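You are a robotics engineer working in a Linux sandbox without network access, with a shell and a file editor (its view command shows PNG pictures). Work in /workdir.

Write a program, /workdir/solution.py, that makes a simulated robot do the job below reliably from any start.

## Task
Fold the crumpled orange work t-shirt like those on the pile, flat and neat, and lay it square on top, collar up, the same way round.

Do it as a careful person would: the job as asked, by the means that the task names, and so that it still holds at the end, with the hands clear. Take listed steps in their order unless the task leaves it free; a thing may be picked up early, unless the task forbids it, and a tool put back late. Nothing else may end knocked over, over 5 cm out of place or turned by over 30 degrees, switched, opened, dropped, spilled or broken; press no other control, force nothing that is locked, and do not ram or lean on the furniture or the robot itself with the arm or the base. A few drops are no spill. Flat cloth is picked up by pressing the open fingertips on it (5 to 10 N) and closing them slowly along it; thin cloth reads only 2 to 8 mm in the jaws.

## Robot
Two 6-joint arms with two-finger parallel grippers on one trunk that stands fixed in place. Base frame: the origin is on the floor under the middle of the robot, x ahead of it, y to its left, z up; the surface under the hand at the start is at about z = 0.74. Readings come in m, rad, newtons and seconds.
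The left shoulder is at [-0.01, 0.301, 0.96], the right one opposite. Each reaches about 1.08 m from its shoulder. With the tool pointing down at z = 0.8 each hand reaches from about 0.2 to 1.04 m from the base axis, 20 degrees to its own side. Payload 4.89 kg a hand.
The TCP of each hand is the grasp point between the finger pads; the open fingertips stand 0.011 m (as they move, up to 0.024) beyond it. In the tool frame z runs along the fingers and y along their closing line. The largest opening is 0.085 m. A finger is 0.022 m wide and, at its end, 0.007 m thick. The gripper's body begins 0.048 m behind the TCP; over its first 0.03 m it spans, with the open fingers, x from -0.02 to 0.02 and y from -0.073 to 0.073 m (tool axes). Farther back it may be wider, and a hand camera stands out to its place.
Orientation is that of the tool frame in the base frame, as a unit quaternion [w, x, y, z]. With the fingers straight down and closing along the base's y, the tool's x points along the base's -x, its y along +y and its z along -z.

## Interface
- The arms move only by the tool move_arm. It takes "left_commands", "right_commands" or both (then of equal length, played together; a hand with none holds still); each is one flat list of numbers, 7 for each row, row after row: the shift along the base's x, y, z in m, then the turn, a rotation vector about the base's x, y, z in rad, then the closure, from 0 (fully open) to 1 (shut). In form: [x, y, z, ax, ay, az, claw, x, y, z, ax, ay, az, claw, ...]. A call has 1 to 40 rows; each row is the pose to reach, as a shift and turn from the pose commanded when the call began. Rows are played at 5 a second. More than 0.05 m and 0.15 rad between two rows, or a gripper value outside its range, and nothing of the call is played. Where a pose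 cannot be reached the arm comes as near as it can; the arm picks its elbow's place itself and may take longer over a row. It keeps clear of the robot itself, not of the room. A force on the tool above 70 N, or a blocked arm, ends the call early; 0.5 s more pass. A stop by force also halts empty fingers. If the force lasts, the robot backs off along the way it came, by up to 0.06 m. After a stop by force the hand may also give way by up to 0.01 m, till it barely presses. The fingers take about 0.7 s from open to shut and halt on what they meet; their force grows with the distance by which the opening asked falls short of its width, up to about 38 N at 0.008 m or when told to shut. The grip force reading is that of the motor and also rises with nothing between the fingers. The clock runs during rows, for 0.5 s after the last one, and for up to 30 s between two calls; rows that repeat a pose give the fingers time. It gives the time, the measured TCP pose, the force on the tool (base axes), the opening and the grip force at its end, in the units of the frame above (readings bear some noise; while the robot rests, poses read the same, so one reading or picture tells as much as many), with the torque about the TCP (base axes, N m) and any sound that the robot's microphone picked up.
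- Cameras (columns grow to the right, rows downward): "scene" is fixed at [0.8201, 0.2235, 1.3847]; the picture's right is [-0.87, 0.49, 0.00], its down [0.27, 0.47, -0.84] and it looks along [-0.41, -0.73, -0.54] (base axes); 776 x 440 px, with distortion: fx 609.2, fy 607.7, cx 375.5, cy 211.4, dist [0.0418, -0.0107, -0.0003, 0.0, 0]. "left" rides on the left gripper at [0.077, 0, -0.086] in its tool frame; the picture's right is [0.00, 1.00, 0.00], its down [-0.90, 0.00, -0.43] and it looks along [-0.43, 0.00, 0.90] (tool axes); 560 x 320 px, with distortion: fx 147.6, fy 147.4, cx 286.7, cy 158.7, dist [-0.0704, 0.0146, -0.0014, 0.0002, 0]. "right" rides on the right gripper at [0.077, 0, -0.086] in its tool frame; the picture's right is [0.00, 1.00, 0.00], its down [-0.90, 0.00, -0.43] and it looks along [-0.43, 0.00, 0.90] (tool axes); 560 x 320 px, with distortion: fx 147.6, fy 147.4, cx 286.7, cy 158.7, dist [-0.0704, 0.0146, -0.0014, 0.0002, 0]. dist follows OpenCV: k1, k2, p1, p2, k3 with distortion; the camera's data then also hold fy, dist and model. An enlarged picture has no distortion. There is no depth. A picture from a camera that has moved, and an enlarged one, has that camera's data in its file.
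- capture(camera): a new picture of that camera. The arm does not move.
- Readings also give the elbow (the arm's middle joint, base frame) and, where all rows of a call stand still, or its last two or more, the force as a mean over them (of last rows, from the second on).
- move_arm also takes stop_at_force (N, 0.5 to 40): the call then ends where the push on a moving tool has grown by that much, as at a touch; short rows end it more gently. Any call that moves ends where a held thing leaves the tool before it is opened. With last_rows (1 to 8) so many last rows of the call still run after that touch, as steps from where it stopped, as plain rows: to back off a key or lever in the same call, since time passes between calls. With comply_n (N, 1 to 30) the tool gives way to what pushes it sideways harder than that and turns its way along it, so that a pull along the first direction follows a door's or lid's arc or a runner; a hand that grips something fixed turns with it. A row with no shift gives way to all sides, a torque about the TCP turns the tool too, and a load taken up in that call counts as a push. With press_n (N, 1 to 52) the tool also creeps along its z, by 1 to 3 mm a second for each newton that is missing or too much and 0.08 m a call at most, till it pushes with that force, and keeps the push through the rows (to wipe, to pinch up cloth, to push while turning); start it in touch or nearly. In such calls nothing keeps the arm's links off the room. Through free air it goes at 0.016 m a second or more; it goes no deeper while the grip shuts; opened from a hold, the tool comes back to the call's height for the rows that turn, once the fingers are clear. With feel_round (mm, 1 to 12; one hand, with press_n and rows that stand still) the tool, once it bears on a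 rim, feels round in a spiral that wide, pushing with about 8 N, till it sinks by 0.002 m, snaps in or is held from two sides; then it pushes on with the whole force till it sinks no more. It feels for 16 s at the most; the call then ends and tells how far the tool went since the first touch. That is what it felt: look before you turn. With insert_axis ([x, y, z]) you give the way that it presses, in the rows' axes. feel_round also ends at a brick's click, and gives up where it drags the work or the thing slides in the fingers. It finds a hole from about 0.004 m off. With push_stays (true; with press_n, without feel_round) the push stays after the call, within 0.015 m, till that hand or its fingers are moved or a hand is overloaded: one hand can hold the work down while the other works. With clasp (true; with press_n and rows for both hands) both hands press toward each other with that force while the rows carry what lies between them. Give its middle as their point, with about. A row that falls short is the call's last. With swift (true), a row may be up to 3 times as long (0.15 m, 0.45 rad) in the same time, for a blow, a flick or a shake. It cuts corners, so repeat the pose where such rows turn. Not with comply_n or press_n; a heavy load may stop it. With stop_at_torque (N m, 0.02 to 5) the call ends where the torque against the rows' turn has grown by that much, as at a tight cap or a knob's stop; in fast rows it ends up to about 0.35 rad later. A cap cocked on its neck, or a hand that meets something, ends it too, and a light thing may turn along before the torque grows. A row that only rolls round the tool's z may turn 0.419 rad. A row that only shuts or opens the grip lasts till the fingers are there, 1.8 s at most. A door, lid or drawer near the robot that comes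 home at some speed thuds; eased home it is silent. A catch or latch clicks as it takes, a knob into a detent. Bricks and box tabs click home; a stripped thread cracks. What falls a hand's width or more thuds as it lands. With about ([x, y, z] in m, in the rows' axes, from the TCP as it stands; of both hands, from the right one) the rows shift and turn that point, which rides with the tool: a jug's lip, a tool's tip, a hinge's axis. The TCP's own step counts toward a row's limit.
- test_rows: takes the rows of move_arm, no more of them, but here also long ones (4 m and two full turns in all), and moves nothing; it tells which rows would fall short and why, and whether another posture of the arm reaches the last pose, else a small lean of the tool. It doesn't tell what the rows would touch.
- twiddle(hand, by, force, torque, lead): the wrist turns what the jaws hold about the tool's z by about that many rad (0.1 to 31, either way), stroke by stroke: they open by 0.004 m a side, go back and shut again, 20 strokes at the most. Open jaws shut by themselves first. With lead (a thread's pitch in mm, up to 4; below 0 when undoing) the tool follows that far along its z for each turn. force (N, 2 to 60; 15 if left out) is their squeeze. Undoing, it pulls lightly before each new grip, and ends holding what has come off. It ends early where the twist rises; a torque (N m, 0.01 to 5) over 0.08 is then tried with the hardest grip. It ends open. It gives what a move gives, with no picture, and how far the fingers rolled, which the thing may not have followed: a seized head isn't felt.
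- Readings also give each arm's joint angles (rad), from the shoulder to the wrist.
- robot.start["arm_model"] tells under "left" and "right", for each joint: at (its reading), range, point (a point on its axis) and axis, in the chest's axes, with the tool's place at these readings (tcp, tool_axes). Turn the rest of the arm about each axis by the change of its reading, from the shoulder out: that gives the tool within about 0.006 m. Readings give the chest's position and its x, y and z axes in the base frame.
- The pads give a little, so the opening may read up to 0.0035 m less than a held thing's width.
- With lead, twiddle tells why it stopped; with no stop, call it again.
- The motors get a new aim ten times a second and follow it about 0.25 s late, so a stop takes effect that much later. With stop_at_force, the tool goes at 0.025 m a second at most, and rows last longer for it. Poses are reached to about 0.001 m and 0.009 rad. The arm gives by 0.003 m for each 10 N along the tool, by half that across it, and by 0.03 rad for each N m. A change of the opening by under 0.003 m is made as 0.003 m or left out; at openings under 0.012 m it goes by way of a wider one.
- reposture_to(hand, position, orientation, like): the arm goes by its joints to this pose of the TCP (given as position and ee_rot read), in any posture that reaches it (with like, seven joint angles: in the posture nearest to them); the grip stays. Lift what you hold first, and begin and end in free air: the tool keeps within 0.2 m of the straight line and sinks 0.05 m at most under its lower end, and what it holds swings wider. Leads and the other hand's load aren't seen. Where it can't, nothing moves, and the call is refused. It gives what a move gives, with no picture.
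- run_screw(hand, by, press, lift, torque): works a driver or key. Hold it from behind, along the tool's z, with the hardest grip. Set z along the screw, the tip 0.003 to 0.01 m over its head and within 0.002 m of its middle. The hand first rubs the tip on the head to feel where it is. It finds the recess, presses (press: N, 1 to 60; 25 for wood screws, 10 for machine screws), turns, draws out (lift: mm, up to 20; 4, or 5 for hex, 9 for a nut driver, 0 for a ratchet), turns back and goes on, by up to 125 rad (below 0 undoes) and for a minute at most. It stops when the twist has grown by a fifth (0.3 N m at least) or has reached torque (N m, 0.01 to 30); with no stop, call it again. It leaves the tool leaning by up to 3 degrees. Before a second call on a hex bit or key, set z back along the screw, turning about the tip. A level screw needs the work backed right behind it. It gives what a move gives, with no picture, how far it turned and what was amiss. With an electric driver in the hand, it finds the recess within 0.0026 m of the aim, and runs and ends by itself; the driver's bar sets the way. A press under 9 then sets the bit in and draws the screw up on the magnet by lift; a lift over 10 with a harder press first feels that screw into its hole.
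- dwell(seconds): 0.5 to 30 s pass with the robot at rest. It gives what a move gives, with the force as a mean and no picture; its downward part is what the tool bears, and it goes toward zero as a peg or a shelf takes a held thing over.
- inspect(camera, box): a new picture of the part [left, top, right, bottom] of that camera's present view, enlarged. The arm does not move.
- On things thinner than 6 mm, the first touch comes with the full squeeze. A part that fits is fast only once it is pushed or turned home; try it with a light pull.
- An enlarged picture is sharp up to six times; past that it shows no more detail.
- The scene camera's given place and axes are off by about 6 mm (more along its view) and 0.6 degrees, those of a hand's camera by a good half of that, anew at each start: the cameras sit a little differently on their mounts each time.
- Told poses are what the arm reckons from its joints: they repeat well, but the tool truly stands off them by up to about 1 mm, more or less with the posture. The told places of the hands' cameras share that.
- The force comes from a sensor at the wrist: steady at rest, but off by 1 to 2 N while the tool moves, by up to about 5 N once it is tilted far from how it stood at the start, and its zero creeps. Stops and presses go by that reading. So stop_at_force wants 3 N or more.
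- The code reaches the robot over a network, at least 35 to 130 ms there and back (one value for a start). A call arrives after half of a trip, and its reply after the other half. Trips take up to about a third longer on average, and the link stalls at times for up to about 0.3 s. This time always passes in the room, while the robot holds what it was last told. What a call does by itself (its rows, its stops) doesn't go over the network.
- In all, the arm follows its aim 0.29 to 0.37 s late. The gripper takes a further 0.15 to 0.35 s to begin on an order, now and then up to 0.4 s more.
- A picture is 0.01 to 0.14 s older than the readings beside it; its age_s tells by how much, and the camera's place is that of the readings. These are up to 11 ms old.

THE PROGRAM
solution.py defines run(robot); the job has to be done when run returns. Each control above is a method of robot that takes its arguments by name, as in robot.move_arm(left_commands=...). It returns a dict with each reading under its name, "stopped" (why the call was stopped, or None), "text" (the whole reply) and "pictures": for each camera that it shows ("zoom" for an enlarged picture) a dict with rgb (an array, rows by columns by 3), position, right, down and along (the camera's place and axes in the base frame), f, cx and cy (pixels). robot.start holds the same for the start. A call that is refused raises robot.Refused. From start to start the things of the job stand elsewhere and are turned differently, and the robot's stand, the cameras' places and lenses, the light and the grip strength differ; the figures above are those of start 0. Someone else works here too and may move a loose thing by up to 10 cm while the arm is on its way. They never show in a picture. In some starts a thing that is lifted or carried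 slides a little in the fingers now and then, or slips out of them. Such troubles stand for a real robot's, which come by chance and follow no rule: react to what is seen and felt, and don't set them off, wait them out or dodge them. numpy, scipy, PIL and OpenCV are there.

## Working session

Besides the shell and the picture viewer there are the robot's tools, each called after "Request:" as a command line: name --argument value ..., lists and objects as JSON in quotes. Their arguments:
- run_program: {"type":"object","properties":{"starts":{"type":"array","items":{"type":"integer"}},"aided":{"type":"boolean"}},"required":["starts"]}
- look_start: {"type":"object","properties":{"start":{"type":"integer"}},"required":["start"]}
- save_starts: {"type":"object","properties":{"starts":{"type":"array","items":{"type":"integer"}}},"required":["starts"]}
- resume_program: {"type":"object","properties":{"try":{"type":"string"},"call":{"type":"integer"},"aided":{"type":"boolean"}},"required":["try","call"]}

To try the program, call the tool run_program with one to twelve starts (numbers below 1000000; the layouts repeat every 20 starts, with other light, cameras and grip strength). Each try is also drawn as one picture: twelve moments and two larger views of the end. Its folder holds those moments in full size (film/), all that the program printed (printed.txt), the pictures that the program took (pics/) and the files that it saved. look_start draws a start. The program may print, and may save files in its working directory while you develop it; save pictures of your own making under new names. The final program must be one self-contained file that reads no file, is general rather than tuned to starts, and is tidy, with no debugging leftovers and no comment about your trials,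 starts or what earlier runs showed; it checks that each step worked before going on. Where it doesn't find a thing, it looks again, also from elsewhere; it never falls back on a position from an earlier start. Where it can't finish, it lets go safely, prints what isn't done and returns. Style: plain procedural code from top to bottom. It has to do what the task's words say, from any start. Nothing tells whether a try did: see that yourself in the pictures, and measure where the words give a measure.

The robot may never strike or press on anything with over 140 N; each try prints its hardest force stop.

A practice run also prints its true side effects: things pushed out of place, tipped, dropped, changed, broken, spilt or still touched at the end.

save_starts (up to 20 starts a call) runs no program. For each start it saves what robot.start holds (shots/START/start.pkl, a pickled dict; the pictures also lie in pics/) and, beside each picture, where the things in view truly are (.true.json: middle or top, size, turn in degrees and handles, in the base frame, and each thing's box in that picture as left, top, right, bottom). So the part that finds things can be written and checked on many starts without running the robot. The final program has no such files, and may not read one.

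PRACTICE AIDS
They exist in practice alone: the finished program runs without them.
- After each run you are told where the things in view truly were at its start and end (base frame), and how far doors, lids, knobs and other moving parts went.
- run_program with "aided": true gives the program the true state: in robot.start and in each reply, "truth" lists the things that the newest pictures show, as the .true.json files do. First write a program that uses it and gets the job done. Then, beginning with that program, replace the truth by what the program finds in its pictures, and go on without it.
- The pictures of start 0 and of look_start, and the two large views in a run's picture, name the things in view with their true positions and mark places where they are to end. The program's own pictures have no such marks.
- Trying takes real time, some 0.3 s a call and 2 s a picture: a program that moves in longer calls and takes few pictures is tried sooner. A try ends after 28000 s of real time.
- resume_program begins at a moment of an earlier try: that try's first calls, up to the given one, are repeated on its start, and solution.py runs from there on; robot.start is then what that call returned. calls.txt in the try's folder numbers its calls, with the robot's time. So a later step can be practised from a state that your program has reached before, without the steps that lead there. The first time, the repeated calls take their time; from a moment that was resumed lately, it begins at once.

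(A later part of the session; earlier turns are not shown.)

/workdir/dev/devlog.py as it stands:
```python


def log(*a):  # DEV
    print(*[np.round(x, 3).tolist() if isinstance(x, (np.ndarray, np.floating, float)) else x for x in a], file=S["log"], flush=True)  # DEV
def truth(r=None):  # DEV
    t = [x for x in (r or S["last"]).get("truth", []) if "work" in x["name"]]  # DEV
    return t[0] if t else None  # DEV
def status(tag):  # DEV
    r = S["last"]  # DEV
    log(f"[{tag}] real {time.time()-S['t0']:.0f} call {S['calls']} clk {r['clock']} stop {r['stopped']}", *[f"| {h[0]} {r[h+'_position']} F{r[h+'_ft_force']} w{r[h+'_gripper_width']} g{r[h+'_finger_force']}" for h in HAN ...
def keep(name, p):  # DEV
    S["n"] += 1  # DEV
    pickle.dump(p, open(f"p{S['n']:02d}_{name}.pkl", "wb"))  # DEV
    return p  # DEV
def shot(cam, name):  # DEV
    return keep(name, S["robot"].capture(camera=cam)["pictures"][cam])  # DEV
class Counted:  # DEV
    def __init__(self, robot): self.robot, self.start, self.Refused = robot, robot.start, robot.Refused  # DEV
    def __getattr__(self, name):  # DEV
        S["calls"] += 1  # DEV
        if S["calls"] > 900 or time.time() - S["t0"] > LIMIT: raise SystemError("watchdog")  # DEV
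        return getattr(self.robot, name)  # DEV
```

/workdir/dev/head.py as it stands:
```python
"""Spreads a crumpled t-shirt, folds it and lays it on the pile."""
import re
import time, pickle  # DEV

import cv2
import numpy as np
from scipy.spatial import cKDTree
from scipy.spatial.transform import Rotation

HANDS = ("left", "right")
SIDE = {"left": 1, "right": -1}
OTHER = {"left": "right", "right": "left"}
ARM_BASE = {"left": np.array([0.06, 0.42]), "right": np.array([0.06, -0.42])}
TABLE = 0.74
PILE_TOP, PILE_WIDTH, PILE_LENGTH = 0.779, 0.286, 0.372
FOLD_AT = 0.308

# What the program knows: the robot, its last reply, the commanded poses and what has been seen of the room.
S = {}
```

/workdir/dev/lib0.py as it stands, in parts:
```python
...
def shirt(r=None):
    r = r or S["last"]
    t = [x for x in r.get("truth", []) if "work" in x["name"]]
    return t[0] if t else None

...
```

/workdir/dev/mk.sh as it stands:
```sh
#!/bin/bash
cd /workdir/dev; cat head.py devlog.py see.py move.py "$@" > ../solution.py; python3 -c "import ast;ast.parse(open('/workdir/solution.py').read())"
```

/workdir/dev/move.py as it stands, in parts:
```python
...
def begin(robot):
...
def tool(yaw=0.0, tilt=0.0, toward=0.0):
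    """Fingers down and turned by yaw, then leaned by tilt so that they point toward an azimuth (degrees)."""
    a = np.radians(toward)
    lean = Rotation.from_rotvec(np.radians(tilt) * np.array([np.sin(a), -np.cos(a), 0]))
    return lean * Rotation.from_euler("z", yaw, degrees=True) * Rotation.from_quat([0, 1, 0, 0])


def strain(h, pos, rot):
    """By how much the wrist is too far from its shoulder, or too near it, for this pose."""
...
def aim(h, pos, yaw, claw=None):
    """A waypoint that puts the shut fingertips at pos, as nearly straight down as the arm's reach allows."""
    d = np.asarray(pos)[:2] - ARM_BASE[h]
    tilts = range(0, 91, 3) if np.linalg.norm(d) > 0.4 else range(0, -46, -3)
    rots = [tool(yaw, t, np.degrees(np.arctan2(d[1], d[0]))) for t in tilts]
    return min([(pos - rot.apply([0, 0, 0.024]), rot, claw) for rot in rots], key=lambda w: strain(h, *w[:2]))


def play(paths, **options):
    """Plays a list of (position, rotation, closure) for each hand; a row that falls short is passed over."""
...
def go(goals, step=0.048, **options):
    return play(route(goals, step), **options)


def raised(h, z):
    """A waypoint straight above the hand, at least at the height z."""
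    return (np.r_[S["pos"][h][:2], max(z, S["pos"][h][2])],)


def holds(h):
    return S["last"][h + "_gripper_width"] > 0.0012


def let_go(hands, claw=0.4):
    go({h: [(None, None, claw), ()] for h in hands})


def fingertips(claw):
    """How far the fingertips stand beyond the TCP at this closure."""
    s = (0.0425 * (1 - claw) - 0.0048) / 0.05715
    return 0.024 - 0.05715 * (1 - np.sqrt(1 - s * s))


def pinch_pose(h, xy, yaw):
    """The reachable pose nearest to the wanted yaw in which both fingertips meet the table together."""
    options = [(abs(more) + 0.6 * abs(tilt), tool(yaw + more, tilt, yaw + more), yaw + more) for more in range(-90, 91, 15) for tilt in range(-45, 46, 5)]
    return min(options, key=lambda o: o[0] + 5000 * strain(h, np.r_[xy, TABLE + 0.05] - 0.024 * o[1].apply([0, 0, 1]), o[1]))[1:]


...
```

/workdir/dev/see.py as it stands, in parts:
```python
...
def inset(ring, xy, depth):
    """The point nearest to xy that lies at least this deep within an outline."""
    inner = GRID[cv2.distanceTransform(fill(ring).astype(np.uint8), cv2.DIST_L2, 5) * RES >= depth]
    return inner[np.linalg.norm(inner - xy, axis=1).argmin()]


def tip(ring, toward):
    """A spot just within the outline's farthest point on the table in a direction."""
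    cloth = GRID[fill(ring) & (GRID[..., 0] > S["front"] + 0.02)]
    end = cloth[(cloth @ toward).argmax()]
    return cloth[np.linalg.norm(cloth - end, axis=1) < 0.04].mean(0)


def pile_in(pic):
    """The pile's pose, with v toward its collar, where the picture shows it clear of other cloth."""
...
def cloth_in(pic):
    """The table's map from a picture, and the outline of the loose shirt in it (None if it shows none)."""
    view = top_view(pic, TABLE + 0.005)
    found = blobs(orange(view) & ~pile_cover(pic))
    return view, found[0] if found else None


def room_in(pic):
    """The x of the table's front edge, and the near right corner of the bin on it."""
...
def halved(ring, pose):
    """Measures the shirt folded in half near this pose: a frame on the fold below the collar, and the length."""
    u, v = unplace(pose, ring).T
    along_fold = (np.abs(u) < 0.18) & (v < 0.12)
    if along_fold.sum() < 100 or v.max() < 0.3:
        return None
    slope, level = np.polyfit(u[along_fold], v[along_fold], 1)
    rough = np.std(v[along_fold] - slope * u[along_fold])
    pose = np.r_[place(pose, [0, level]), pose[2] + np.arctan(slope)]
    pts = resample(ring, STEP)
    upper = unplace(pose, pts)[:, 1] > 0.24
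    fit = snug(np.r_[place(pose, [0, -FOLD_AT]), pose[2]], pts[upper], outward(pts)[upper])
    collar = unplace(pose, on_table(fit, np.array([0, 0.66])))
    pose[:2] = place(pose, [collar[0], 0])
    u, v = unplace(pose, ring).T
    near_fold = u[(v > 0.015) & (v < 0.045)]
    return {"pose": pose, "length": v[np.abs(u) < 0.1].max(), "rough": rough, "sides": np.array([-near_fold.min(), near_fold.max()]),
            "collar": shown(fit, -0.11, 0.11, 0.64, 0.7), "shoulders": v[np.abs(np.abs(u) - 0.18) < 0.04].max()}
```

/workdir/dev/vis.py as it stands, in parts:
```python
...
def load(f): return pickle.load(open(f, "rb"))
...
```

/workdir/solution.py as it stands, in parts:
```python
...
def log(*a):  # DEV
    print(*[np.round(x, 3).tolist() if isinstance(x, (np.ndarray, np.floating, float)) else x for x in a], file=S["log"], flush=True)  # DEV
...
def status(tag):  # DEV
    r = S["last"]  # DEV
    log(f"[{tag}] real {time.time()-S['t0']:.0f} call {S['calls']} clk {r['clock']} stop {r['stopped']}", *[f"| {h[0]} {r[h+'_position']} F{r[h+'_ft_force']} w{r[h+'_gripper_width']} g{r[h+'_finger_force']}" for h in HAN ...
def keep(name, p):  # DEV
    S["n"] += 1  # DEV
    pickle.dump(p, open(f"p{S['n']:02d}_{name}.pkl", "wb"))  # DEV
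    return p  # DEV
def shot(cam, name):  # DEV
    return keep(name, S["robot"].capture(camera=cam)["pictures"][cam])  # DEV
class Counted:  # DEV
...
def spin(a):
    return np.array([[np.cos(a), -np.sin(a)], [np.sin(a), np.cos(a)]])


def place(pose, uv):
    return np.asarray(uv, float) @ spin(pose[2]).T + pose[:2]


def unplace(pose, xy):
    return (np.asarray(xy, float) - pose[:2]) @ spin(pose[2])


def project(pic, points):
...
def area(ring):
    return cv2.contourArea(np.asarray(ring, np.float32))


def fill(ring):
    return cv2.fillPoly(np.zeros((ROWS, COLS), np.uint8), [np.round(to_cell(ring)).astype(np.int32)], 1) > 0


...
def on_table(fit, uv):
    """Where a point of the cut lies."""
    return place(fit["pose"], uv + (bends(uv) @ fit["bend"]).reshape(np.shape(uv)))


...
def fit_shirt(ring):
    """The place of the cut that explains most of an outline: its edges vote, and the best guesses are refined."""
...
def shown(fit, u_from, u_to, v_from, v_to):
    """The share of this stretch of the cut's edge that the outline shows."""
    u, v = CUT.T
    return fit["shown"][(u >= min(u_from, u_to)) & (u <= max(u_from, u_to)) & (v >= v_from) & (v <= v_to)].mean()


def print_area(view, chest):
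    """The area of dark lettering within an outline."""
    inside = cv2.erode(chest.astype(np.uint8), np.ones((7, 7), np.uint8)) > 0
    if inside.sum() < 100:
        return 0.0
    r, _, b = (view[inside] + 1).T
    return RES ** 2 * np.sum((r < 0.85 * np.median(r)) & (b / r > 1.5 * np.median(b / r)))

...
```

```bash
cd /workdir/dev; sed -i 's/^FOLD_AT = 0.308/FOLD_AT = 0.303/' head.py; python3 - <<'E'
s=open('move.py').read()
i=s.index('def pinch_pose(')
s=s[:i]+'''def bearing(h, xy):
    """The yaw in degrees at which the arm's last joint stands in the middle of its range."""
    d = np.asarray(xy)[:2] - ARM_BASE[h]
    return np.degrees(np.arctan2(d[1], d[0]) + SIDE[h] * np.arcsin(min(1, 0.134 / np.linalg.norm(d))))


def pinch_pose(h, xy, yaw):
    """The rotation, yaw and strain of the pose nearest to the wanted yaw in which both fingertips meet the table."""
    best = None
    for more in range(-90, 91, 15):
        for tilt in range(-45, 46, 5):
            rot = tool(yaw + more, tilt, yaw + more)
            short = strain(h, np.r_[xy, TABLE + 0.05] - 0.024 * rot.apply([0, 0, 1]), rot) + (abs(yaw + more - bearing(h, xy)) > 165)
            cost = abs(more) + 0.6 * abs(tilt) + 5000 * short
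            if best is None or cost < best[0]:
                best = (cost, rot, yaw + more, short)
    return best[1:]


def reachable(h, xy):
    return pinch_pose(h, xy, 0)[2] < 0.01


def pinch(spots, level=TABLE, claw=0.55):
    """Presses the parted fingertips on the cloth at each hand's (xy, rotation) and closes them slowly."""
    def over(h, up):
        xy, rot = spots[h]
        return np.r_[xy, level + up + 0.011 * abs(rot.apply([1, 0, 0])[2])] - fingertips(claw) * rot.apply([0, 0, 1])

    go({h: [raised(h, 0.92), (over(h, 0.14) - 0.03 * rot.apply([0, 0, 1]) * [1, 1, 0], rot, claw), (over(h, 0.04),), ()] for h, (_, rot) in spots.items()})
    if any(np.linalg.norm(S["last"][h + "_position"] - over(h, 0.04)) > 0.015 for h in spots):
        status("pinch not reached")  # DEV
        return False
    go({h: [(over(h, 0.006),)] for h in spots}, step=0.02, stop_at_force=8)
    play({h: [(S["pos"][h], S["rot"][h], c) for c in [claw, *np.linspace(claw, 1, 6), 1.0]] for h in spots}, press_n=7)
    status("pinched")  # DEV
    return all(holds(h) for h in spots)


def take_line(a, b):
    """Pinches a with the left hand and b with the right, closing across the line between them; None if it fails."""
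    turn = np.degrees(np.arctan2(b[0] - a[0], a[1] - b[1]))
    spots = dict(zip(HANDS, (a, b)))
    poses = {h: pinch_pose(h, p, turn + (90 if abs(turn + 90 - bearing(h, p)) < 140 else -90)) for h, p in spots.items()}
    log("take", a, b, turn, np.array([poses[h][1:] for h in HANDS]))  # DEV
    if not pinch({h: (spots[h], poses[h][0]) for h in HANDS}):
        return None
    return {"middle": (a + b) / 2, "turn": turn, "length": np.linalg.norm(a - b), "yaw": {h: poses[h][1] - turn for h in HANDS}}


def carry(line, stations, step=0.048):
    """Moves the held line through stations of (x, y, height, turn in degrees, added length); tells if both hands still hold."""
    ways = {h: [] for h in HANDS}
    for x, y, z, turn, more in stations:
        for h in HANDS:
            xy = [x, y] + spin(np.radians(turn)) @ [0, SIDE[h] * (line["length"] + more) / 2]
            ways[h].append(aim(h, np.r_[xy, z], line["yaw"][h] + turn, 1.0))
    go(ways, step)
    return all(holds(h) for h in HANDS) and not S["last"]["stopped"]


def between(a, b, count):
    return list(np.linspace(a, b, count + 1)[1:])


def lift(line, station):
    """The stations that raise a freshly pinched line to the given one."""
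    low = np.array([*line["middle"], TABLE + 0.11, line["turn"], 0])
    return [low] + between(low, station, 4)


def lay(line, lead_in, drop, x_from, x_to, y, taut):
    """Lets the held cloth hang free, draws it from x_from to x_to while it sinks onto the table, and lets go."""
    first = np.array([x_from, y, TABLE + drop + 0.01, 0, taut])
    if not carry(line, lead_in + between(lead_in[-1], first + [0, 0, 0.02, 0, 0], 2) + [first] * 3):
        return False
    status("hanging")  # DEV
    last = np.array([x_to - 0.025 * np.sign(x_to - x_from), y, TABLE + 0.03, 0, taut])
    if not carry(line, between(first, last, 5) + [(x_to, y, TABLE + 0.016, 0, 0)] * 2):
        return False
    status("down")  # DEV
    let_go(HANDS)
    return True


def fingertip(h):
    return S["pos"][h] + S["rot"][h].apply([0, 0, 0.024])


def sweep(h, points, yaw, claw):
    """Waypoints that take one hand's fingertips through these points."""
    points = [fingertip(h)] + [np.array(p, float) for p in points]
    return [aim(h, p, yaw, claw) for a, b in zip(points, points[1:]) for p in between(a, b, 1 + int(np.linalg.norm(b - a) / 0.19))]


def parked(h):
    return [raised(h, 0.95), ([0.42, SIDE[h] * 0.62, 1.15], tool(), 0.0)]
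'''
open('move.py','w').write(s)
E
cat > job.py <<'E'

# ---------------------------------------------------------------- looking

LIMIT = 6000  # DEV


def look(h, x, y, z=1.27):
    """A picture from a hand held over this place; the other hand makes room unless it holds the shirt."""
    goals = {h: [raised(h, 0.95), aim(h, [x, y, z], 0, 0.0), ()]}
    if S["claw"][OTHER[h]] < 1:
        goals[OTHER[h]] = parked(OTHER[h])
    go(goals)
    return S["robot"].capture(camera=h)["pictures"][h]


def enlarge(h, pic, xy, margin=0.06):
    """An enlarged picture of the part of the table around these points."""
    low, high = np.min(xy, 0) - margin, np.max(xy, 0) + margin
    u, v = project(pic, [(x, y, TABLE) for x in (low[0], high[0]) for y in (low[1], high[1])])
    rows, cols = pic["rgb"].shape[:2]
    box = [int(np.clip(u.min(), 0, cols - 60)), int(np.clip(v.min(), 0, rows - 60)), int(np.clip(u.max(), 60, cols - 1)), int(np.clip(v.max(), 60, rows - 1))]
    return S["robot"].inspect(camera=h, box=box)["pictures"]["zoom"]


def follow_pile(pic):
    """Keeps up with a pile that somebody has moved."""
    pose = pile_in(pic)
    if pose is not None and 0.03 < np.linalg.norm(pose[:2] - S["pile"][:2]) < 0.16:
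        log("pile moved", pose)  # DEV
        S["pile"] = pose


def survey():
    """Finds the pile, the table's front edge and the bin."""
    for h, x, y in (("right", 0.55, -0.45), ("right", 0.65, -0.75), ("right", 0.65, -0.1), ("left", 0.6, 0.3)):
        pic = look(h, x, y, 1.3)
        keep("survey", pic)  # DEV
        S["pile"] = pile_in(pic)
        if S["pile"] is not None:
            S["front"], S["bin"] = room_in(pic)
            ring = cloth_in(pic)[1]
            S["shirt"] = S["pile"][:2] + [0, 0.5] if ring is None else ring.mean(0)
            log("survey", S["pile"], S["front"], S["bin"], S["shirt"])  # DEV
            return True
    return False


def pile_outline():
    return place(S["pile"], [(i * PILE_WIDTH / 2, j * PILE_LENGTH / 2) for i in (-1, 1) for j in (-1, 1)])


def look_at_pile():
    pic = look("right", S["pile"][0] + 0.04, S["pile"][1], 1.2)
    pic = enlarge("right", pic, pile_outline(), 0.11)
    keep("pile", pic)  # DEV
    return pic


def find_shirt(h=None):
    """The table's map and the shirt's outline, seen from straight above it; the outline is None if it isn't found."""
    places = [S["shirt"], S["pile"][:2] + [0, 0.2], S["pile"][:2] + [0, 0.7], S["pile"][:2] + [-0.1, 0.45]]
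    for tries_left in range(3, -1, -1):
        x, y = places.pop(0)
        hand = h or ("left" if y > 0.05 else "right")
        pic = look(hand, np.clip(x + 0.02, 0.5, 0.8), y)
        follow_pile(pic)
        ring = cloth_in(pic)[1]
        if ring is None:
            continue
        S["shirt"] = (ring.min(0) + ring.max(0)) / 2
        if np.abs(S["shirt"] - [x, y]).max() < 0.16 or not tries_left:
            pic = enlarge(hand, pic, ring)
            keep("shirt", pic)  # DEV
            return cloth_in(pic)
        places.insert(0, S["shirt"])
    return None, None


# ---------------------------------------------------------------- spreading

def pile_left():
    return S["pile"][1] + PILE_WIDTH / 2


def trail(h, yaw, hang, run, low):
    """Lets the shirt hang from one hand, then trails it toward that hand's side so that its lowest point lies on the table."""
    x, y = max(0.52, S["front"] + 0.18), np.clip(0, pile_left() + 0.3, S["bin"][1] - 0.1)
    up = np.r_[fingertip(h)[:2], max(fingertip(h)[2], 1.0)]
    way = sweep(h, [up, (x, y, TABLE + hang + 0.1)], yaw, 1.0)
    go({h: way + [(), ()], OTHER[h]: parked(OTHER[h])})
    status("hung")  # DEV
    if holds(h):
        go({h: sweep(h, [(x, y, TABLE + hang), (x, y + SIDE[h] * run, TABLE + low)], yaw, 1.0)})
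    S["shirt"] = np.array([x, y + SIDE[h] * 0.15])
    return holds(h)


def take_tail(h):
    """Pinches the far end of the shirt that the other hand trails; gives the yaw of the pinch, or None."""
    for _ in range(2):
        pic = look(h, S["shirt"][0] + 0.04, S["shirt"][1] + SIDE[h] * 0.25, 1.15)
        keep("tail", pic)  # DEV
        ring = cloth_in(pic)[1]
        if ring is None:
            return None
        spot = tip(ring, np.array([0, SIDE[h]]))
        rot, yaw, _ = pinch_pose(h, spot, -90 * SIDE[h])
        log("tail", h, spot, yaw)  # DEV
        if pinch({h: (spot, rot)}):
            return yaw
        let_go([h])
    return None


def take_any(ring, attempt):
    """Takes a heap by its top, or anything flatter by one of its ends; gives the hand and its yaw (None if it is empty)."""
    middle = ring.mean(0)
    if np.ptp(ring, axis=0).max() < 0.36 and attempt < 2:
        h = "left" if middle[1] > 0 else "right"
        go({h: [raised(h, 1.0), (np.r_[middle, 0.95], tool(), 0.0), (np.r_[middle, 0.83],), (None, None, 0.5), (None, None, 1.0), ()], OTHER[h]: parked(OTHER[h])})
        status("heap")  # DEV
        return h, 0 if holds(h) else None
    ends = [tip(ring, spin(a) @ [1, 0]) for a in np.radians(np.roll([0, 75, -75, 180], -attempt))]
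    hands = ["left" if end[1] > 0 else "right" for end in ends]
    h, spot = max(zip(hands, ends), key=lambda option: reachable(*option))
    rot, yaw, _ = pinch_pose(h, spot, -90 * SIDE[h])
    go({OTHER[h]: parked(OTHER[h])})
    log("end", h, spot, yaw)  # DEV
    return h, yaw if pinch({h: (spot, rot)}) else None


def stretch(yaws, x, y):
    """Raises the two held ends and parts them till the cloth between them is taut; gives the line, or None."""
    line = {"length": np.linalg.norm(fingertip("left") - fingertip("right")) - 0.02, "yaw": yaws}
    go({h: sweep(h, [np.r_[fingertip(h)[:2], TABLE + 0.2]], yaws[h], 1.0) for h in HANDS})
    if not carry(line, [(x, y, TABLE + 0.3, 0, 0), (x, y, TABLE + 0.55, 0, 0), (x, y, TABLE + 0.55, 0, 0)]):
        return None
    go({h: [(S["pos"][h] + [0, SIDE[h] * max(0.005, 0.85 - line["length"]) / 2, 0],)] for h in HANDS}, step=0.02, stop_at_force=3)
    log("stretch from", line["length"], "to", np.linalg.norm(fingertip("left") - fingertip("right")))  # DEV
    status("taut")  # DEV
    line["length"] = np.linalg.norm(fingertip("left") - fingertip("right")) - 0.03
    return line if all(holds(h) for h in HANDS) else None


def unravel(ring, attempt):
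    """Passes the shirt from hand to hand by its lowest points, which ends at two opposite corners, and lays it out by them."""
    h, yaw = take_any(ring, attempt)
    if yaw is None:
        return False
    from_heap = S["pos"][h][2] > TABLE + 0.07
    yaws = {h: yaw}
    for bunched in [True] * from_heap + [False]:
        if not trail(h, yaws[h], *((0.54, 0.45, 0.16) if bunched else (0.8, 0.55, 0.33))):
            return False
        h = OTHER[h]
        yaws[h] = take_tail(h)
        if yaws[h] is None:
            return False
        if bunched:
            go({h: [raised(h, 0.95)], OTHER[h]: [(S["pos"][OTHER[h]] - [0, SIDE[OTHER[h]] * 0.06, 0],)]})
            let_go([OTHER[h]], 0.0)
    x_to, y = max(0.42, S["front"] + 0.06), np.clip(0, pile_left() + 0.45, S["bin"][1] - 0.3)
    line = stretch(yaws, x_to + 0.25, y)
    S["shirt"] = np.array([x_to + 0.2, y])
    return line is not None and lay(line, [np.array([x_to + 0.25, y, TABLE + 0.55, 0, 0])], 0.46, x_to + 0.46, x_to, y, 0.0)


def side_spots(fit, ring, s):
    """The hem corner and the shoulder of one side, the one for the left hand first."""
    spots = [inset(ring, on_table(fit, np.array(uv)), 0.009) for uv in ((s * 0.225, 0.02), (s * 0.185, 0.598))]
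    return sorted(spots, key=lambda p: -p[1])


def clean_sides(fit, ring):
    """The sides whose hem corner and shoulder lie open and in reach."""
    return [s for s in (-1, 1) if shown(fit, s * 0.23, s * 0.25, 0.04, 0.33) > 0.55 and shown(fit, s * 0.07, s * 0.2, 0.6, 0.7) > 0.5
            and all(reachable(h, p) for h, p in zip(HANDS, side_spots(fit, ring, s)))]


def spread(fit, ring, s):
    """Lifts the shirt by one side and lays it out flat, away from the robot; taken by its near side, it is turned over."""
    a, b = side_spots(fit, ring, s)
    line = take_line(a, b)
    if line is None:
        return False
    collar_left = unplace(fit["pose"], a)[1] > unplace(fit["pose"], b)[1]
    room = 0.43 if line["yaw"]["left"] < 0 else 0.39 if collar_left else 0.355
    y = min(max(-0.08 if collar_left else 0.08, pile_left() + (0.345 if collar_left else 0.405)), S["bin"][1] - room)
    x_to = max(0.87, S["front"] + 0.495)
    S["shirt"] = np.array([x_to - 0.24, y])
    return lay(line, lift(line, [0.5, y, TABLE + 0.6, 0, 0.025]), 0.56, x_to - 0.58, x_to, y, 0.025)


def set_down():
    """Puts down on the free table whatever a hand still holds, and opens both hands."""
    holding = [h for h in HANDS if S["claw"][h] == 1 and holds(h)]
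    low = all(fingertip(h)[2] < TABLE + 0.08 for h in holding)
    empty = [h for h in HANDS if low or h not in holding[:1]]
    let_go(empty, 0.0)
    if holding and not low:
        h = holding[0]
        x, y, _ = S["rot"][h].apply([-1, 0, 0]) * [1, 1, 0] + S["rot"][h].apply([0, 1, 0])[[1, 0, 2]] * [1, -1, 0]
        yaw = np.degrees(np.arctan2(y, x))
        middle = np.array([max(0.52, S["front"] + 0.22), np.clip(0, pile_left() + 0.45, S["bin"][1] - 0.3)])
        go({h: sweep(h, [np.r_[fingertip(h)[:2], 1.25], np.r_[middle, 1.55], np.r_[middle, 1.35], np.r_[middle + [0, SIDE[h] * 0.25], TABLE + 0.07]], yaw, 1.0), OTHER[h]: parked(OTHER[h])})
        let_go([h], 0.0)
        S["shirt"] = middle


# ---------------------------------------------------------------- folding

def fold_spots(fit, ring):
    """The two ends of the line that halves the shirt, the one for the left hand first."""
    q, spots = unplace(fit["pose"], ring), []
    for s in (-1, 1):
        v = unplace(fit["pose"], on_table(fit, np.array([s * 0.24, FOLD_AT])))[1]
        spots.append(place(fit["pose"], [s * ((s * q[np.abs(q[:, 1] - v) < 0.01, 0]).max() - 0.015), v]))
    return spots


def lies_flat(fit, ring):
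    edges = [shown(fit, s * 0.23, s * 0.25, 0.05, 0.34) for s in (-1, 1)] + [shown(fit, -0.22, 0.22, -0.01, 0.005), shown(fit, -0.18, 0.18, 0.6, 0.7)]
    log("  edges", np.array(edges))  # DEV
    return fit["score"] > 1.4 and min(edges) > 0.6 and area(ring) > 0.275 and np.linalg.norm(np.subtract(*fold_spots(fit, ring))) > 0.405


def pile_stand():
    """The y at which both hands reach all of the pile's top."""
    return max(S["pile"][1], ARM_BASE["left"][1] + 0.13 - np.sqrt(1.03 ** 2 - (S["pile"][0] + 0.11 - ARM_BASE["left"][0]) ** 2))


def fold_in_half(fit, ring):
    """Lifts the shirt by its middle and lays it down doubled, beside where the pile will stand; gives its measures, or None."""
    line = take_line(*fold_spots(fit, ring))
    if line is None:
        return None
    y = max(pile_stand() + 0.41, min(pile_stand() + 0.52, S["bin"][1] - 0.3))
    x = max(0.42, S["front"] + 0.04) if y < S["bin"][1] - 0.299 else max(0.32, S["front"] + 0.035)
    S["shirt"] = np.array([x + 0.17, y])
    if not lay(line, lift(line, [np.clip(x + 0.25, 0.5, 0.75), y, TABLE + 0.41, 0, 0.02]), 0.37, x + 0.38, x, y, 0.02):
        return None
    ring = find_shirt("right")[1]
    half = None if ring is None else halved(ring, np.array([x - 0.012, y, -np.pi / 2]))
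    log("half", half and {k: np.round(v, 3).tolist() for k, v in half.items()})  # DEV
    if half and abs(half["length"] - PILE_LENGTH) < 0.03 and half["rough"] < 0.006 and half["collar"] > 0.6 and half["sides"].min() > 0.18 and half["shoulders"] < 0.36:
        return half
    return None


def push_pile(goal):
    """Slides the pile along the table to this place with the right hand's parted fingers, low against its side."""
    shift = goal - S["pile"][:2]
    s = np.sign(shift[1])
    tilt = 0 if s > 0 else 25
    rot = tool(np.degrees(S["pile"][2]) + 180, tilt, -90)
    touch = place(S["pile"], [s * (PILE_WIDTH / 2 + 0.013), -0.015])
    at = lambda xy, z: (np.r_[xy, z] - fingertips(0) * rot.apply([0, 0, 1]), rot, 0.0)
    go({"right": [raised("right", 0.95), at(touch - [0, s * 0.045], 0.93), at(touch - [0, s * 0.04], 0.78), at(touch - [0, s * 0.02], 0.749)]})
    go({"right": [at(touch, 0.749), at(touch + shift, 0.749), ()]}, step=0.016)
    status("pushed")  # DEV
    go({"right": [at(touch + shift - [0, s * 0.035], 0.755), raised("right", 0.95)[:0] + at(touch + shift - [0, s * 0.05], 0.93)]})
    S["pile"][:2] = goal


def fold_onto_pile(half):
    """Lifts the doubled shirt by its right crease and lays it on the pile so that both sides are turned under."""
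    near, far = 0.016, 0.275
    line = take_line(place(half["pose"], [0.138, far]), place(half["pose"], [0.138, near]))
    if line is None:
        return False
    v = (near + far - half["length"]) / 2 - 0.003
    at = lambda u, z, more=0.012: np.array([*place(S["pile"], [u, v]), PILE_TOP + z, np.degrees(S["pile"][2]), more])
    raised_at = np.r_[line["middle"], at(0, 0.5)[2:]]
    if not carry(line, lift(line, raised_at) + between(raised_at, at(0.12, 0.53), 3) + [at(0.12, 0.51)] * 2):
        return False
    status("hanging")  # DEV
    if not carry(line, between(at(0.12, 0.51), at(-0.08, 0.27), 3) + [at(-0.26, 0.26), at(-0.18, 0.275)]
                 + between(at(-0.18, 0.275), at(0.108, 0.045), 4) + [at(0.128, 0.025, 0)] * 2, step=0.03):
        return False
    status("down")  # DEV
    let_go(HANDS)
    go({h: [raised(h, 1.0)] for h in HANDS})
    return True


def fold_and_stack(fit, ring):
    """Folds the flat shirt onto the pile, which is drawn within reach of both hands meanwhile."""
    half = fold_in_half(fit, ring)
    if half is None:
        return False
    seen = pile_in(look_at_pile())
    S["pile"] = S["pile"] if seen is None else seen
    home = S["pile"][:2].copy()
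    if pile_stand() > home[1] + 0.01:
        push_pile(np.array([home[0], pile_stand()]))
        seen = pile_in(look_at_pile())
        log("pile", home, S["pile"], seen)  # DEV
        S["pile"] = S["pile"] if seen is None else seen
    ring = find_shirt("right")[1]
    half = ring is not None and halved(ring, half["pose"])
    log("half", half and {k: np.round(v, 3).tolist() for k, v in half.items()})  # DEV
    done = half and fold_onto_pile(half)
    if not done:
        set_down()
    log("PACKET", S["n"] + 1, S["pile"])  # DEV
    look_at_pile()
    if S["pile"][1] > home[1] + 0.015:
        push_pile(home)
        look_at_pile()
    return done


def run(robot):
    begin(robot)
    if not survey():
        print("Not done: the pile was not found.")
        return
    unravelled = spreads = 0
    for _ in range(14):
        view, ring = find_shirt()
        if ring is None:
            break
        fit = fit_shirt(ring)
        chest = fill(ring) & fill(on_table(fit, np.array([(-0.12, 0.4), (0.12, 0.4), (0.12, 0.56), (-0.12, 0.56)])))
        front_up = print_area(view, chest) > 4e-4
        sides = clean_sides(fit, ring) if fit["score"] > 1.15 and area(ring) > 0.17 and spreads < 4 else []
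        status("LOOK")  # DEV
        log("  fit", S["n"], fit["pose"], "score", fit["score"], "area", area(ring), "print", print_area(view, chest) * 1e4, "sides", sides)  # DEV
        if lies_flat(fit, ring) and front_up and all(reachable(h, p) for h, p in zip(HANDS, fold_spots(fit, ring))):
            if fold_and_stack(fit, ring):
                go({h: parked(h) for h in HANDS})
                return
            spreads = 0
        elif sides:
            spreads += 1
            far_first = sorted(sides, key=lambda s: -place(fit["pose"], [s, 0])[0])
            spread(fit, ring, far_first[0 if front_up else -1])
        else:
            unravel(ring, unravelled)
            unravelled, spreads = unravelled + 1, 0
        set_down()
    go({h: parked(h) for h in HANDS})
    print("Not done: the shirt is not folded on the pile.")
E
sed -i 's/raised("right", 0.95)\[:0\] + at/at/' job.py; ./mk.sh job.py; python3 -m pyflakes ../solution.py 2>&1 | head
```

```text
python3.13: No module named pyflakes
```

```bash
cd /workdir/dev; python3 - <<'E'
s=open('job.py').read()
s=s.replace('from_heap = S["pos"][h][2] > TABLE + 0.07','from_heap = bool(S["pos"][h][2] > TABLE + 0.07)')
s=s.replace('''    empty = [h for h in HANDS if low or h not in holding[:1]]
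    let_go(empty, 0.0)
''','''    shut = [h for h in HANDS if S["claw"][h] > 0.5 and (low or h not in holding[:1])]
    if shut:
        let_go(shut, 0.2)
''')
s=s.replace('def find_shirt(h=None):','def find_shirt():').replace('find_shirt("right")','find_shirt()')
s=s.replace('''hand = h or ("left" if y > 0.05 else "right")''','''hand = "right" if np.linalg.norm([x, y] - ARM_BASE["right"]) < 0.87 else "left"''')
open('job.py','w').write(s)
E
./mk.sh job.py
cat > fake.py <<'E'
# smoke test: a fake robot that replays stored pictures
import pickle, numpy as np, glob, os
from scipy.spatial.transform import Rotation as R
os.chdir('/tmp')
src=open('/workdir/solution.py').read(); G={}; exec(src,G)
L=lambda f: pickle.load(open('/workdir/runs/'+f,'rb'))
class Rb:
    Refused=RuntimeError
    def __init__(s):
        s.start=pickle.load(open('/workdir/shots/11/start.pkl','rb')); s.st={k:v for k,v in s.start.items() if k!='pictures'}; s.st['stopped']=None
        heap=L('016_start13/p02_right.pkl'); diag=L('005_start11/l5.pkl'); flat=L('015_start11/p01_b.pkl'); half=L('015_start11/p02_h.pkl'); pile=L('016_start13/p04_pile.pkl')
        s.q=[heap,heap,heap,L('005_start11/r1.pkl'),L('005_start11/l3.pkl'),diag,diag,flat,flat,half,half,pile,pile,pile,pile,half,half]+[pile]*20
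    def dwell(s,**k): return dict(s.st)
    def move_arm(s,**k):
        for h in ('left','right'):
            if h+'_commands' in k:
                r=np.array(k[h+'_commands']).reshape(-1,7); assert len(r)<=40
                d=np.diff(np.vstack([np.zeros(7),r]),axis=0); assert np.linalg.norm(d[:,:3],axis=1).max()<0.0501
                w,x,y,z=s.st[h+'_ee_rot']; q=(R.from_rotvec(r[-1,3:6])*R.from_quat([x,y,z,w])).as_quat()
                s.st[h+'_ee_rot']=q[[3,0,1,2]].tolist(); s.st[h+'_position']=(s.st[h+'_position']+r[-1,:3]).tolist(); s.st[h+'_gripper_width']=max(0.004,0.085*(1-r[-1,6])); s.st['clock']+=0.2*len(r)
        return dict(s.st)
    def capture(s,camera): return {'pictures':{camera:s.q.pop(0)}}
    def inspect(s,camera,box): return {'pictures':{'zoom':s.q.pop(0)}}
G['run'](Rb())
E
python3 fake.py; cut -c1-150 /tmp/log.txt
```

```text
survey [0.571, -0.378, -1.572] 0.29 [0.714, 0.668] [0.547, 0.201]
[LOOK] real 1 call 6 clk 11.2 stop None | l [0.42, 0.62, 1.15] F[0.0, 0.0, 0.0] w0.085 g0.1 | r [0.5603875112086169, 0.19328623473997175, 1.2919250909
  fit 2 [0.009, 0.035, 5.035] score 0.584 area 0.052 print 0.0 sides []
  edges [0.0, 0.0, 0.0, 0.596]
[heap] real 1 call 7 clk 21.2 stop None | l [0.5465586854460086, 0.2008497652582153, 0.83] F[0.0, 0.0, 0.0] w0.004 g0.1 | r [0.42, -0.6200000000000001
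[hung] real 1 call 8 clk 28.0 stop None | l [0.5170264135622923, 0.06772210622402544, 1.4037045201742835] F[0.0, 0.0, 0.0] w0.004 g0.1 | r [0.42, -0.6
tail right [0.457, 0.068] 90
[pinched] real 1 call 14 clk 40.199999999999996 stop None | l [0.52, 0.5154300532131907, 0.924] F[0.0, 0.0, 0.0] w0.004 g0.1 | r [0.4570887772194291, 
[hung] real 1 call 17 clk 50.999999999999986 stop None | l [0.42, 0.62, 1.15] F[0.0, 0.0, 0.0] w0.085 g0.1 | r [0.5049190818777649, 0.0495154208510595
tail left [0.433, 0.073] -90
[pinched] real 1 call 23 clk 62.59999999999998 stop None | l [0.43314058355437685, 0.07292307692307703, 0.7681755535444518] F[0.0, 0.0, 0.0] w0.004 g0
stretch from 0.632 to 0.85
[taut] real 1 call 26 clk 74.59999999999998 stop None | l [0.6699999999999999, 0.6404300532131908, 1.314] F[0.0, 0.0, 0.0] w0.004 g0.1 | r [0.66667451
[hanging] real 1 call 27 clk 78.59999999999998 stop None | l [0.8716569990675922, 0.6233399274503831, 1.2324059302359327] F[0.0, 0.0, 0.0] w0.004 g0.1
[down] real 2 call 28 clk 85.39999999999999 stop None | l [0.42, 0.6254300532131908, 0.78] F[0.0, 0.0, 0.0] w0.004 g0.1 | r [0.42, -0.1945699467868092
pile moved [0.568, -0.465, -1.564]
[LOOK] real 2 call 32 clk 93.00000000000001 stop None | l [0.42, 0.62, 1.15] F[0.0, 0.0, 0.0] w0.085 g0.1 | r [0.6311878503515572, 0.20577573473037591
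  fit 5 [0.164, 0.312, 3.984] score 1.817 area 0.223 print 0.0 sides [-1]
  edges [1.0, 0.0, 0.048, 1.0]
take [0.33, 0.47] [0.724, 0.054] 43.444 [[133.444, 0.0], [133.444, 0.0]]
[pinched] real 3 call 35 clk 105.80000000000003 stop None | l [0.33644449366080587, 0.46319566151549435, 0.7707466777383325] F[0.0, 0.0, 0.0] w0.004 g
[hanging] real 3 call 36 clk 117.00000000000001 stop None | l [0.29000000000000004, 0.38226449751153707, 1.334] F[0.0, 0.0, 0.0] w0.004 g0.1 | r [0.29
[down] real 3 call 37 clk 125.80000000000003 stop None | l [0.87, 0.36976449751153706, 0.78] F[0.0, 0.0, 0.0] w0.004 g0.1 | r [0.87, -0.20320321536589
[LOOK] real 4 call 41 clk 133.40000000000003 stop None | l [0.42, 0.62, 1.15] F[0.0, 0.0, 0.0] w0.085 g0.1 | r [0.6443575592226563, 0.0784675373242818
  fit 6 [0.678, 0.386, 3.189] score 2.013 area 0.311 print 8.96 sides [-1, 1]
  edges [1.0, 1.0, 1.0, 1.0]
take [0.893, 0.087] [0.475, 0.073] -88.059 [[1.941, 0.0], [1.941, 0.0]]
[pinched] real 4 call 44 clk 145.8 stop None | l [0.893414854444717, 0.08683920295744607, 0.7681755535444518] F[0.0, 0.0, 0.0] w0.004 g0.1 | r [0.4745
[hanging] real 4 call 45 clk 154.60000000000002 stop None | l [0.8, 0.46524551499058847, 1.144] F[0.0, 0.0, 0.0] w0.004 g0.1 | r [0.7946802372536137, 
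[down] real 4 call 46 clk 161.40000000000003 stop None | l [0.42, 0.45524551499058846, 0.78] F[0.0, 0.0, 0.0] w0.004 g0.1 | r [0.42, 0.036105472476127
half {'pose': [0.412, 0.243, -1.57], 'length': 0.346, 'rough': 0.002, 'sides': [0.209, 0.249], 'collar': 1.0, 'shoulders': 0.32}
[pushed] real 4 call 55 clk 181.40000000000006 stop None | l [0.42, 0.62, 1.15] F[0.0, 0.0, 0.0] w0.085 g0.1 | r [0.5611578887628074, -0.4252121053148
pile [0.575, -0.376] [0.575, -0.269, -1.56] [0.575, -0.376, -1.56]
half {'pose': [0.412, 0.243, -1.571], 'length': 0.346, 'rough': 0.002, 'sides': [0.209, 0.249], 'collar': 1.0, 'shoulders': 0.32}
take [0.687, 0.105] [0.428, 0.105] -90.011 [[-0.011, 0.0], [-0.011, 0.0]]
[pinched] real 5 call 65 clk 204.40000000000012 stop None | l [0.6870726497301699, 0.10498103348208265, 0.7681755535444518] F[0.0, 0.0, 0.0] w0.004 g0
[hanging] real 5 call 66 clk 217.20000000000013 stop None | l [0.6673564359914397, -0.4747018473504996, 1.2902560629498308] F[0.0, 0.0, 0.0] w0.004 g0
[down] real 5 call 67 clk 233.20000000000013 stop None | l [0.6630418645361372, -0.48479972558090145, 0.8148957719937492] F[0.0, 0.0, 0.0] w0.004 g0.1
PACKET 11 [0.575, -0.376, -1.56]
```

Request:
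run_program --starts '[20,21,23,24,27,28,30,31,32,33,34,39]'

```text
start 20: the program ran to its end; ended at 548 s after 198 calls; force stops 0; side effects: none; picture: runs/017_start20/film.png
truly, at the start (base frame, m): orange work t-shirt middle [0.573, -0.493, 0.781], its own corners (two of the hem, then the upper outer ends) [[0.433, -0.467, 0.742], [0.571, -0.475, 0.741], [0.497, -0.58, 0.743], [0.494, -0.423, 0.741]], the middle of its top edge [0.713, -0.484, 0.749], 13% lying open
truly, at the end (base frame, m): orange work t-shirt middle [0.653, -0.384, 0.745], its own corners (two of the hem, then the upper outer ends) [[0.882, -0.057, 0.766], [0.467, -0.045, 0.742], [0.329, -0.56, 0.723], [0.768, -0.545, 0.747]], the middle of its top edge [0.684, -0.676, 0.742], 81% lying open
Not done: the shirt is not folded on the pile.

start 21: the program ran to its end; ended at 646 s after 201 calls; force stops 0; side effects: none; picture: runs/017_start21/film.png
truly, at the start (base frame, m): orange work t-shirt middle [0.497, 0.231, 0.781], its own corners (two of the hem, then the upper outer ends) [[0.357, 0.261, 0.742], [0.495, 0.249, 0.741], [0.419, 0.146, 0.743], [0.42, 0.303, 0.741]], the middle of its top edge [0.637, 0.236, 0.749], 13% lying open; folded orange t-shirt middle [0.57, -0.274, 0.769], turned -89.0 degrees
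truly, at the end (base frame, m): orange work t-shirt middle [0.658, 0.28, 0.744], its own corners (two of the hem, then the upper outer ends) [[0.877, -0.096, 0.742], [0.443, -0.054, 0.742], [0.328, 0.472, 0.756], [0.767, 0.431, 0.741]], the middle of its top edge [0.688, 0.582, 0.742], 87% lying open
Not done: the shirt is not folded on the pile.

start 23: the program ran to its end; ended at 548 s after 175 calls; force stops 0; side effects: none; picture: runs/017_start23/film.png
truly, at the start (base frame, m): orange work t-shirt middle [0.454, -0.062, 0.781], its own corners (two of the hem, then the upper outer ends) [[0.33, 0.01, 0.742], [0.458, -0.044, 0.741], [0.353, -0.118, 0.743], [0.403, 0.03, 0.741]], the middle of its top edge [0.589, -0.101, 0.749], 13% lying open; folded orange t-shirt middle [0.47, -0.574, 0.769], turned -89.0 degrees; folded orange t-shirt middle [0.476, -0.582, 0.749], turned -91.0 degrees
truly, at the end (base frame, m): orange work t-shirt middle [0.383, -0.556, 0.787], its own corners (two of the hem, then the upper outer ends) [[0.305, -0.661, 0.78], [0.199, -0.507, 0.752], [0.493, -0.518, 0.793], [0.516, -0.618, 0.78]], the middle of its top edge [0.618, -0.55, 0.781], 32% lying open; folded orange t-shirt middle [0.474, -0.569, 0.769], turned -87.0 degrees; folded orange t-shirt middle [0.479, -0.571, 0.749], turned -88.0 degrees

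start 24: the program ran to its end; ended at 649 s after 201 calls; force stops 0; side effects: none; picture: runs/017_start24/film.png
truly, at the start (base frame, m): orange work t-shirt middle [0.47, 0.252, 0.781], its own corners (two of the hem, then the upper outer ends) [[0.327, 0.253, 0.742], [0.465, 0.27, 0.741], [0.411, 0.153, 0.743], [0.38, 0.307, 0.741]], the middle of its top edge [0.606, 0.285, 0.749], 13% lying open; folded orange t-shirt middle [0.47, -0.274, 0.769], turned -89.0 degrees; folded orange t-shirt middle [0.476, -0.282, 0.749], turned -91.0 degrees
truly, at the end (base frame, m): orange work t-shirt middle [0.659, 0.263, 0.744], its own corners (two of the hem, then the upper outer ends) [[0.882, -0.106, 0.742], [0.443, -0.082, 0.754], [0.33, 0.448, 0.757], [0.762, 0.415, 0.742]], the middle of its top edge [0.686, 0.564, 0.742], 87% lying open
Not done: the shirt is not folded on the pile.

start 27: the program ran to its end; ended at 797 s after 233 calls; force stops 0; side effects: none; picture: runs/017_start27/film.png
truly, at the start (base frame, m): orange work t-shirt middle [0.494, 0.105, 0.781], its own corners (two of the hem, then the upper outer ends) [[0.365, 0.167, 0.742], [0.497, 0.123, 0.741], [0.398, 0.041, 0.743], [0.436, 0.193, 0.741]], the middle of its top edge [0.632, 0.077, 0.749], 13% lying open; folded orange t-shirt middle [0.52, -0.424, 0.769], turned -89.0 degrees; folded orange t-shirt middle [0.526, -0.432, 0.749], turned -91.0 degrees
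truly, at the end (base frame, m): orange work t-shirt middle [0.588, 0.191, 0.746], its own corners (two of the hem, then the upper outer ends) [[0.444, -0.226, 0.742], [0.74, 0.119, 0.754], [0.451, 0.553, 0.755], [0.877, 0.056, 0.742]], the middle of its top edge [0.751, 0.39, 0.742], 63% lying open; folded orange t-shirt middle [0.52, -0.424, 0.769], turned -89.0 degrees
Not done: the shirt is not folded on the pile.

start 28: the program ran to its end; ended at 822 s after 255 calls; force stops 0; side effects: none; picture: runs/017_start28/film.png
truly, at the start (base frame, m): orange work t-shirt middle [0.718, 0.117, 0.781], its own corners (two of the hem, then the upper outer ends) [[0.581, 0.157, 0.742], [0.717, 0.136, 0.741], [0.634, 0.038, 0.743], [0.646, 0.194, 0.741]], the middle of its top edge [0.858, 0.112, 0.749], 13% lying open; folded orange t-shirt middle [0.67, -0.374, 0.769], turned -89.0 degrees; folded orange t-shirt middle [0.676, -0.382, 0.749], turned -91.0 degrees
truly, at the end (base frame, m): orange work t-shirt middle [0.619, 0.237, 0.746], its own corners (two of the hem, then the upper outer ends) [[0.481, -0.166, 0.76], [0.772, 0.139, 0.749], [0.479, 0.587, 0.758], [0.903, 0.095, 0.741]], the middle of its top edge [0.769, 0.451, 0.742], 63% lying open
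Not done: the shirt is not folded on the pile.

start 30: the program ran to its end; ended at 984 s after 292 calls; force stops 0; side effects: none; picture: runs/017_start30/film.png
truly, at the start (base frame, m): orange work t-shirt middle [0.703, -0.022, 0.781], its own corners (two of the hem, then the upper outer ends) [[0.565, 0.015, 0.742], [0.702, -0.004, 0.741], [0.62, -0.103, 0.743], [0.63, 0.054, 0.741]], the middle of its top edge [0.843, -0.024, 0.749], 13% lying open; folded orange t-shirt middle [0.77, -0.474, 0.769], turned -89.0 degrees; folded orange t-shirt middle [0.776, -0.482, 0.749], turned -91.0 degrees
truly, at the end (base frame, m): orange work t-shirt middle [0.701, 0.048, 0.77], its own corners (two of the hem, then the upper outer ends) [[0.691, -0.178, 0.742], [0.744, 0.007, 0.773], [0.683, 0.137, 0.743], [0.693, 0.175, 0.772]], the middle of its top edge [0.671, 0.157, 0.774], 17% lying open
Not done: the shirt is not folded on the pile.

start 31: the program ran to its end; ended at 689 s after 214 calls; force stops 0; side effects: none; picture: runs/017_start31/film.png
truly, at the start (base frame, m): orange work t-shirt middle [0.579, -0.058, 0.781], its own corners (two of the hem, then the upper outer ends) [[0.441, -0.021, 0.742], [0.578, -0.04, 0.741], [0.497, -0.139, 0.743], [0.506, 0.017, 0.741]], the middle of its top edge [0.719, -0.06, 0.749], 13% lying open; folded orange t-shirt middle [0.57, -0.474, 0.769], turned -89.0 degrees; folded orange t-shirt middle [0.576, -0.482, 0.749], turned -91.0 degrees
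truly, at the end (base frame, m): orange work t-shirt middle [0.589, 0.124, 0.747], its own corners (two of the hem, then the upper outer ends) [[0.71, 0.015, 0.748], [0.458, -0.256, 0.742], [0.877, -0.005, 0.743], [0.417, 0.492, 0.758]], the middle of its top edge [0.731, 0.323, 0.742], 63% lying open; folded orange t-shirt middle [0.57, -0.474, 0.769], turned -89.0 degrees; folded orange t-shirt middle [0.576, -0.482, 0.749], turned -91.0 degrees
Not done: the shirt is not folded on the pile.

start 32: the program ran to its end; ended at 238 s after 79 calls; force stops 0; side effects: shirt pile was pushed out of place; picture: runs/017_start32/film.png
truly, at the start (base frame, m): orange work t-shirt middle [0.558, -0.267, 0.781], its own corners (two of the hem, then the upper outer ends) [[0.417, -0.244, 0.742], [0.556, -0.249, 0.741], [0.485, -0.356, 0.743], [0.478, -0.199, 0.741]], the middle of its top edge [0.698, -0.255, 0.749], 13% lying open; folded orange t-shirt middle [0.57, -0.674, 0.769], turned -89.0 degrees; folded orange t-shirt middle [0.576, -0.682, 0.749], turned -91.0 degrees
truly, at the end (base frame, m): orange work t-shirt middle [0.494, -0.638, 0.793], its own corners (two of the hem, then the upper outer ends) [[0.45, -0.729, 0.783], [0.372, -0.584, 0.764], [0.602, -0.605, 0.798], [0.601, -0.702, 0.786]], the middle of its top edge [0.711, -0.654, 0.781], 29% lying open; folded orange t-shirt middle [0.568, -0.658, 0.769], turned -92.0 degrees; folded orange t-shirt middle [0.575, -0.549, 0.749], turned -91.0 degrees

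start 33: the program ran to its end; ended at 876 s after 269 calls; force stops 0; side effects: none; picture: runs/017_start33/film.png
truly, at the start (base frame, m): orange work t-shirt middle [0.547, 0.16, 0.781], its own corners (two of the hem, then the upper outer ends) [[0.43, 0.243, 0.742], [0.552, 0.178, 0.741], [0.441, 0.113, 0.743], [0.504, 0.257, 0.741]], the middle of its top edge [0.677, 0.109, 0.749], 13% lying open; folded orange t-shirt middle [0.57, -0.374, 0.769], turned -89.0 degrees; folded orange t-shirt middle [0.576, -0.382, 0.749], turned -91.0 degrees
truly, at the end (base frame, m): orange work t-shirt middle [0.663, 0.166, 0.744], its own corners (two of the hem, then the upper outer ends) [[0.438, -0.185, 0.755], [0.864, -0.176, 0.76], [0.726, 0.336, 0.752], [0.337, 0.364, 0.741]], the middle of its top edge [0.7, 0.46, 0.742], 86% lying open
Not done: the shirt is not folded on the pile.

start 34: the program ran to its end; ended at 718 s after 228 calls; force stops 1, the hardest at 70 N; side effects: none; picture: runs/017_start34/film.png
truly, at the start (base frame, m): orange work t-shirt middle [0.548, 0.072, 0.781], its own corners (two of the hem, then the upper outer ends) [[0.406, 0.087, 0.742], [0.545, 0.09, 0.741], [0.48, -0.021, 0.743], [0.465, 0.135, 0.741]], the middle of its top edge [0.687, 0.092, 0.749], 13% lying open; folded orange t-shirt middle [0.62, -0.424, 0.769], turned -89.0 degrees
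truly, at the end (base frame, m): orange work t-shirt middle [0.667, 0.076, 0.744], its own corners (two of the hem, then the upper outer ends) [[0.871, 0.44, 0.758], [0.448, 0.426, 0.742], [0.346, -0.122, 0.741], [0.745, -0.093, 0.749]], the middle of its top edge [0.713, -0.224, 0.742], 87% lying open
Not done: the shirt is not folded on the pile.

start 39: the program ran to its end; ended at 327 s after 110 calls; force stops 0; side effects: none; picture: runs/017_start39/film.png
truly, at the start (base frame, m): orange work t-shirt middle [0.764, -0.24, 0.781], its own corners (two of the hem, then the upper outer ends) [[0.622, -0.223, 0.742], [0.761, -0.222, 0.741], [0.695, -0.332, 0.743], [0.681, -0.176, 0.741]], the middle of its top edge [0.904, -0.222, 0.749], 13% lying open
truly, at the end (base frame, m): orange work t-shirt middle [0.655, -0.715, 0.786], its own corners (two of the hem, then the upper outer ends) [[0.485, -0.807, 0.749], [0.474, -0.539, 0.762], [0.808, -0.798, 0.78], [0.79, -0.724, 0.78]], the middle of its top edge [0.895, -0.711, 0.781], 34% lying open
```

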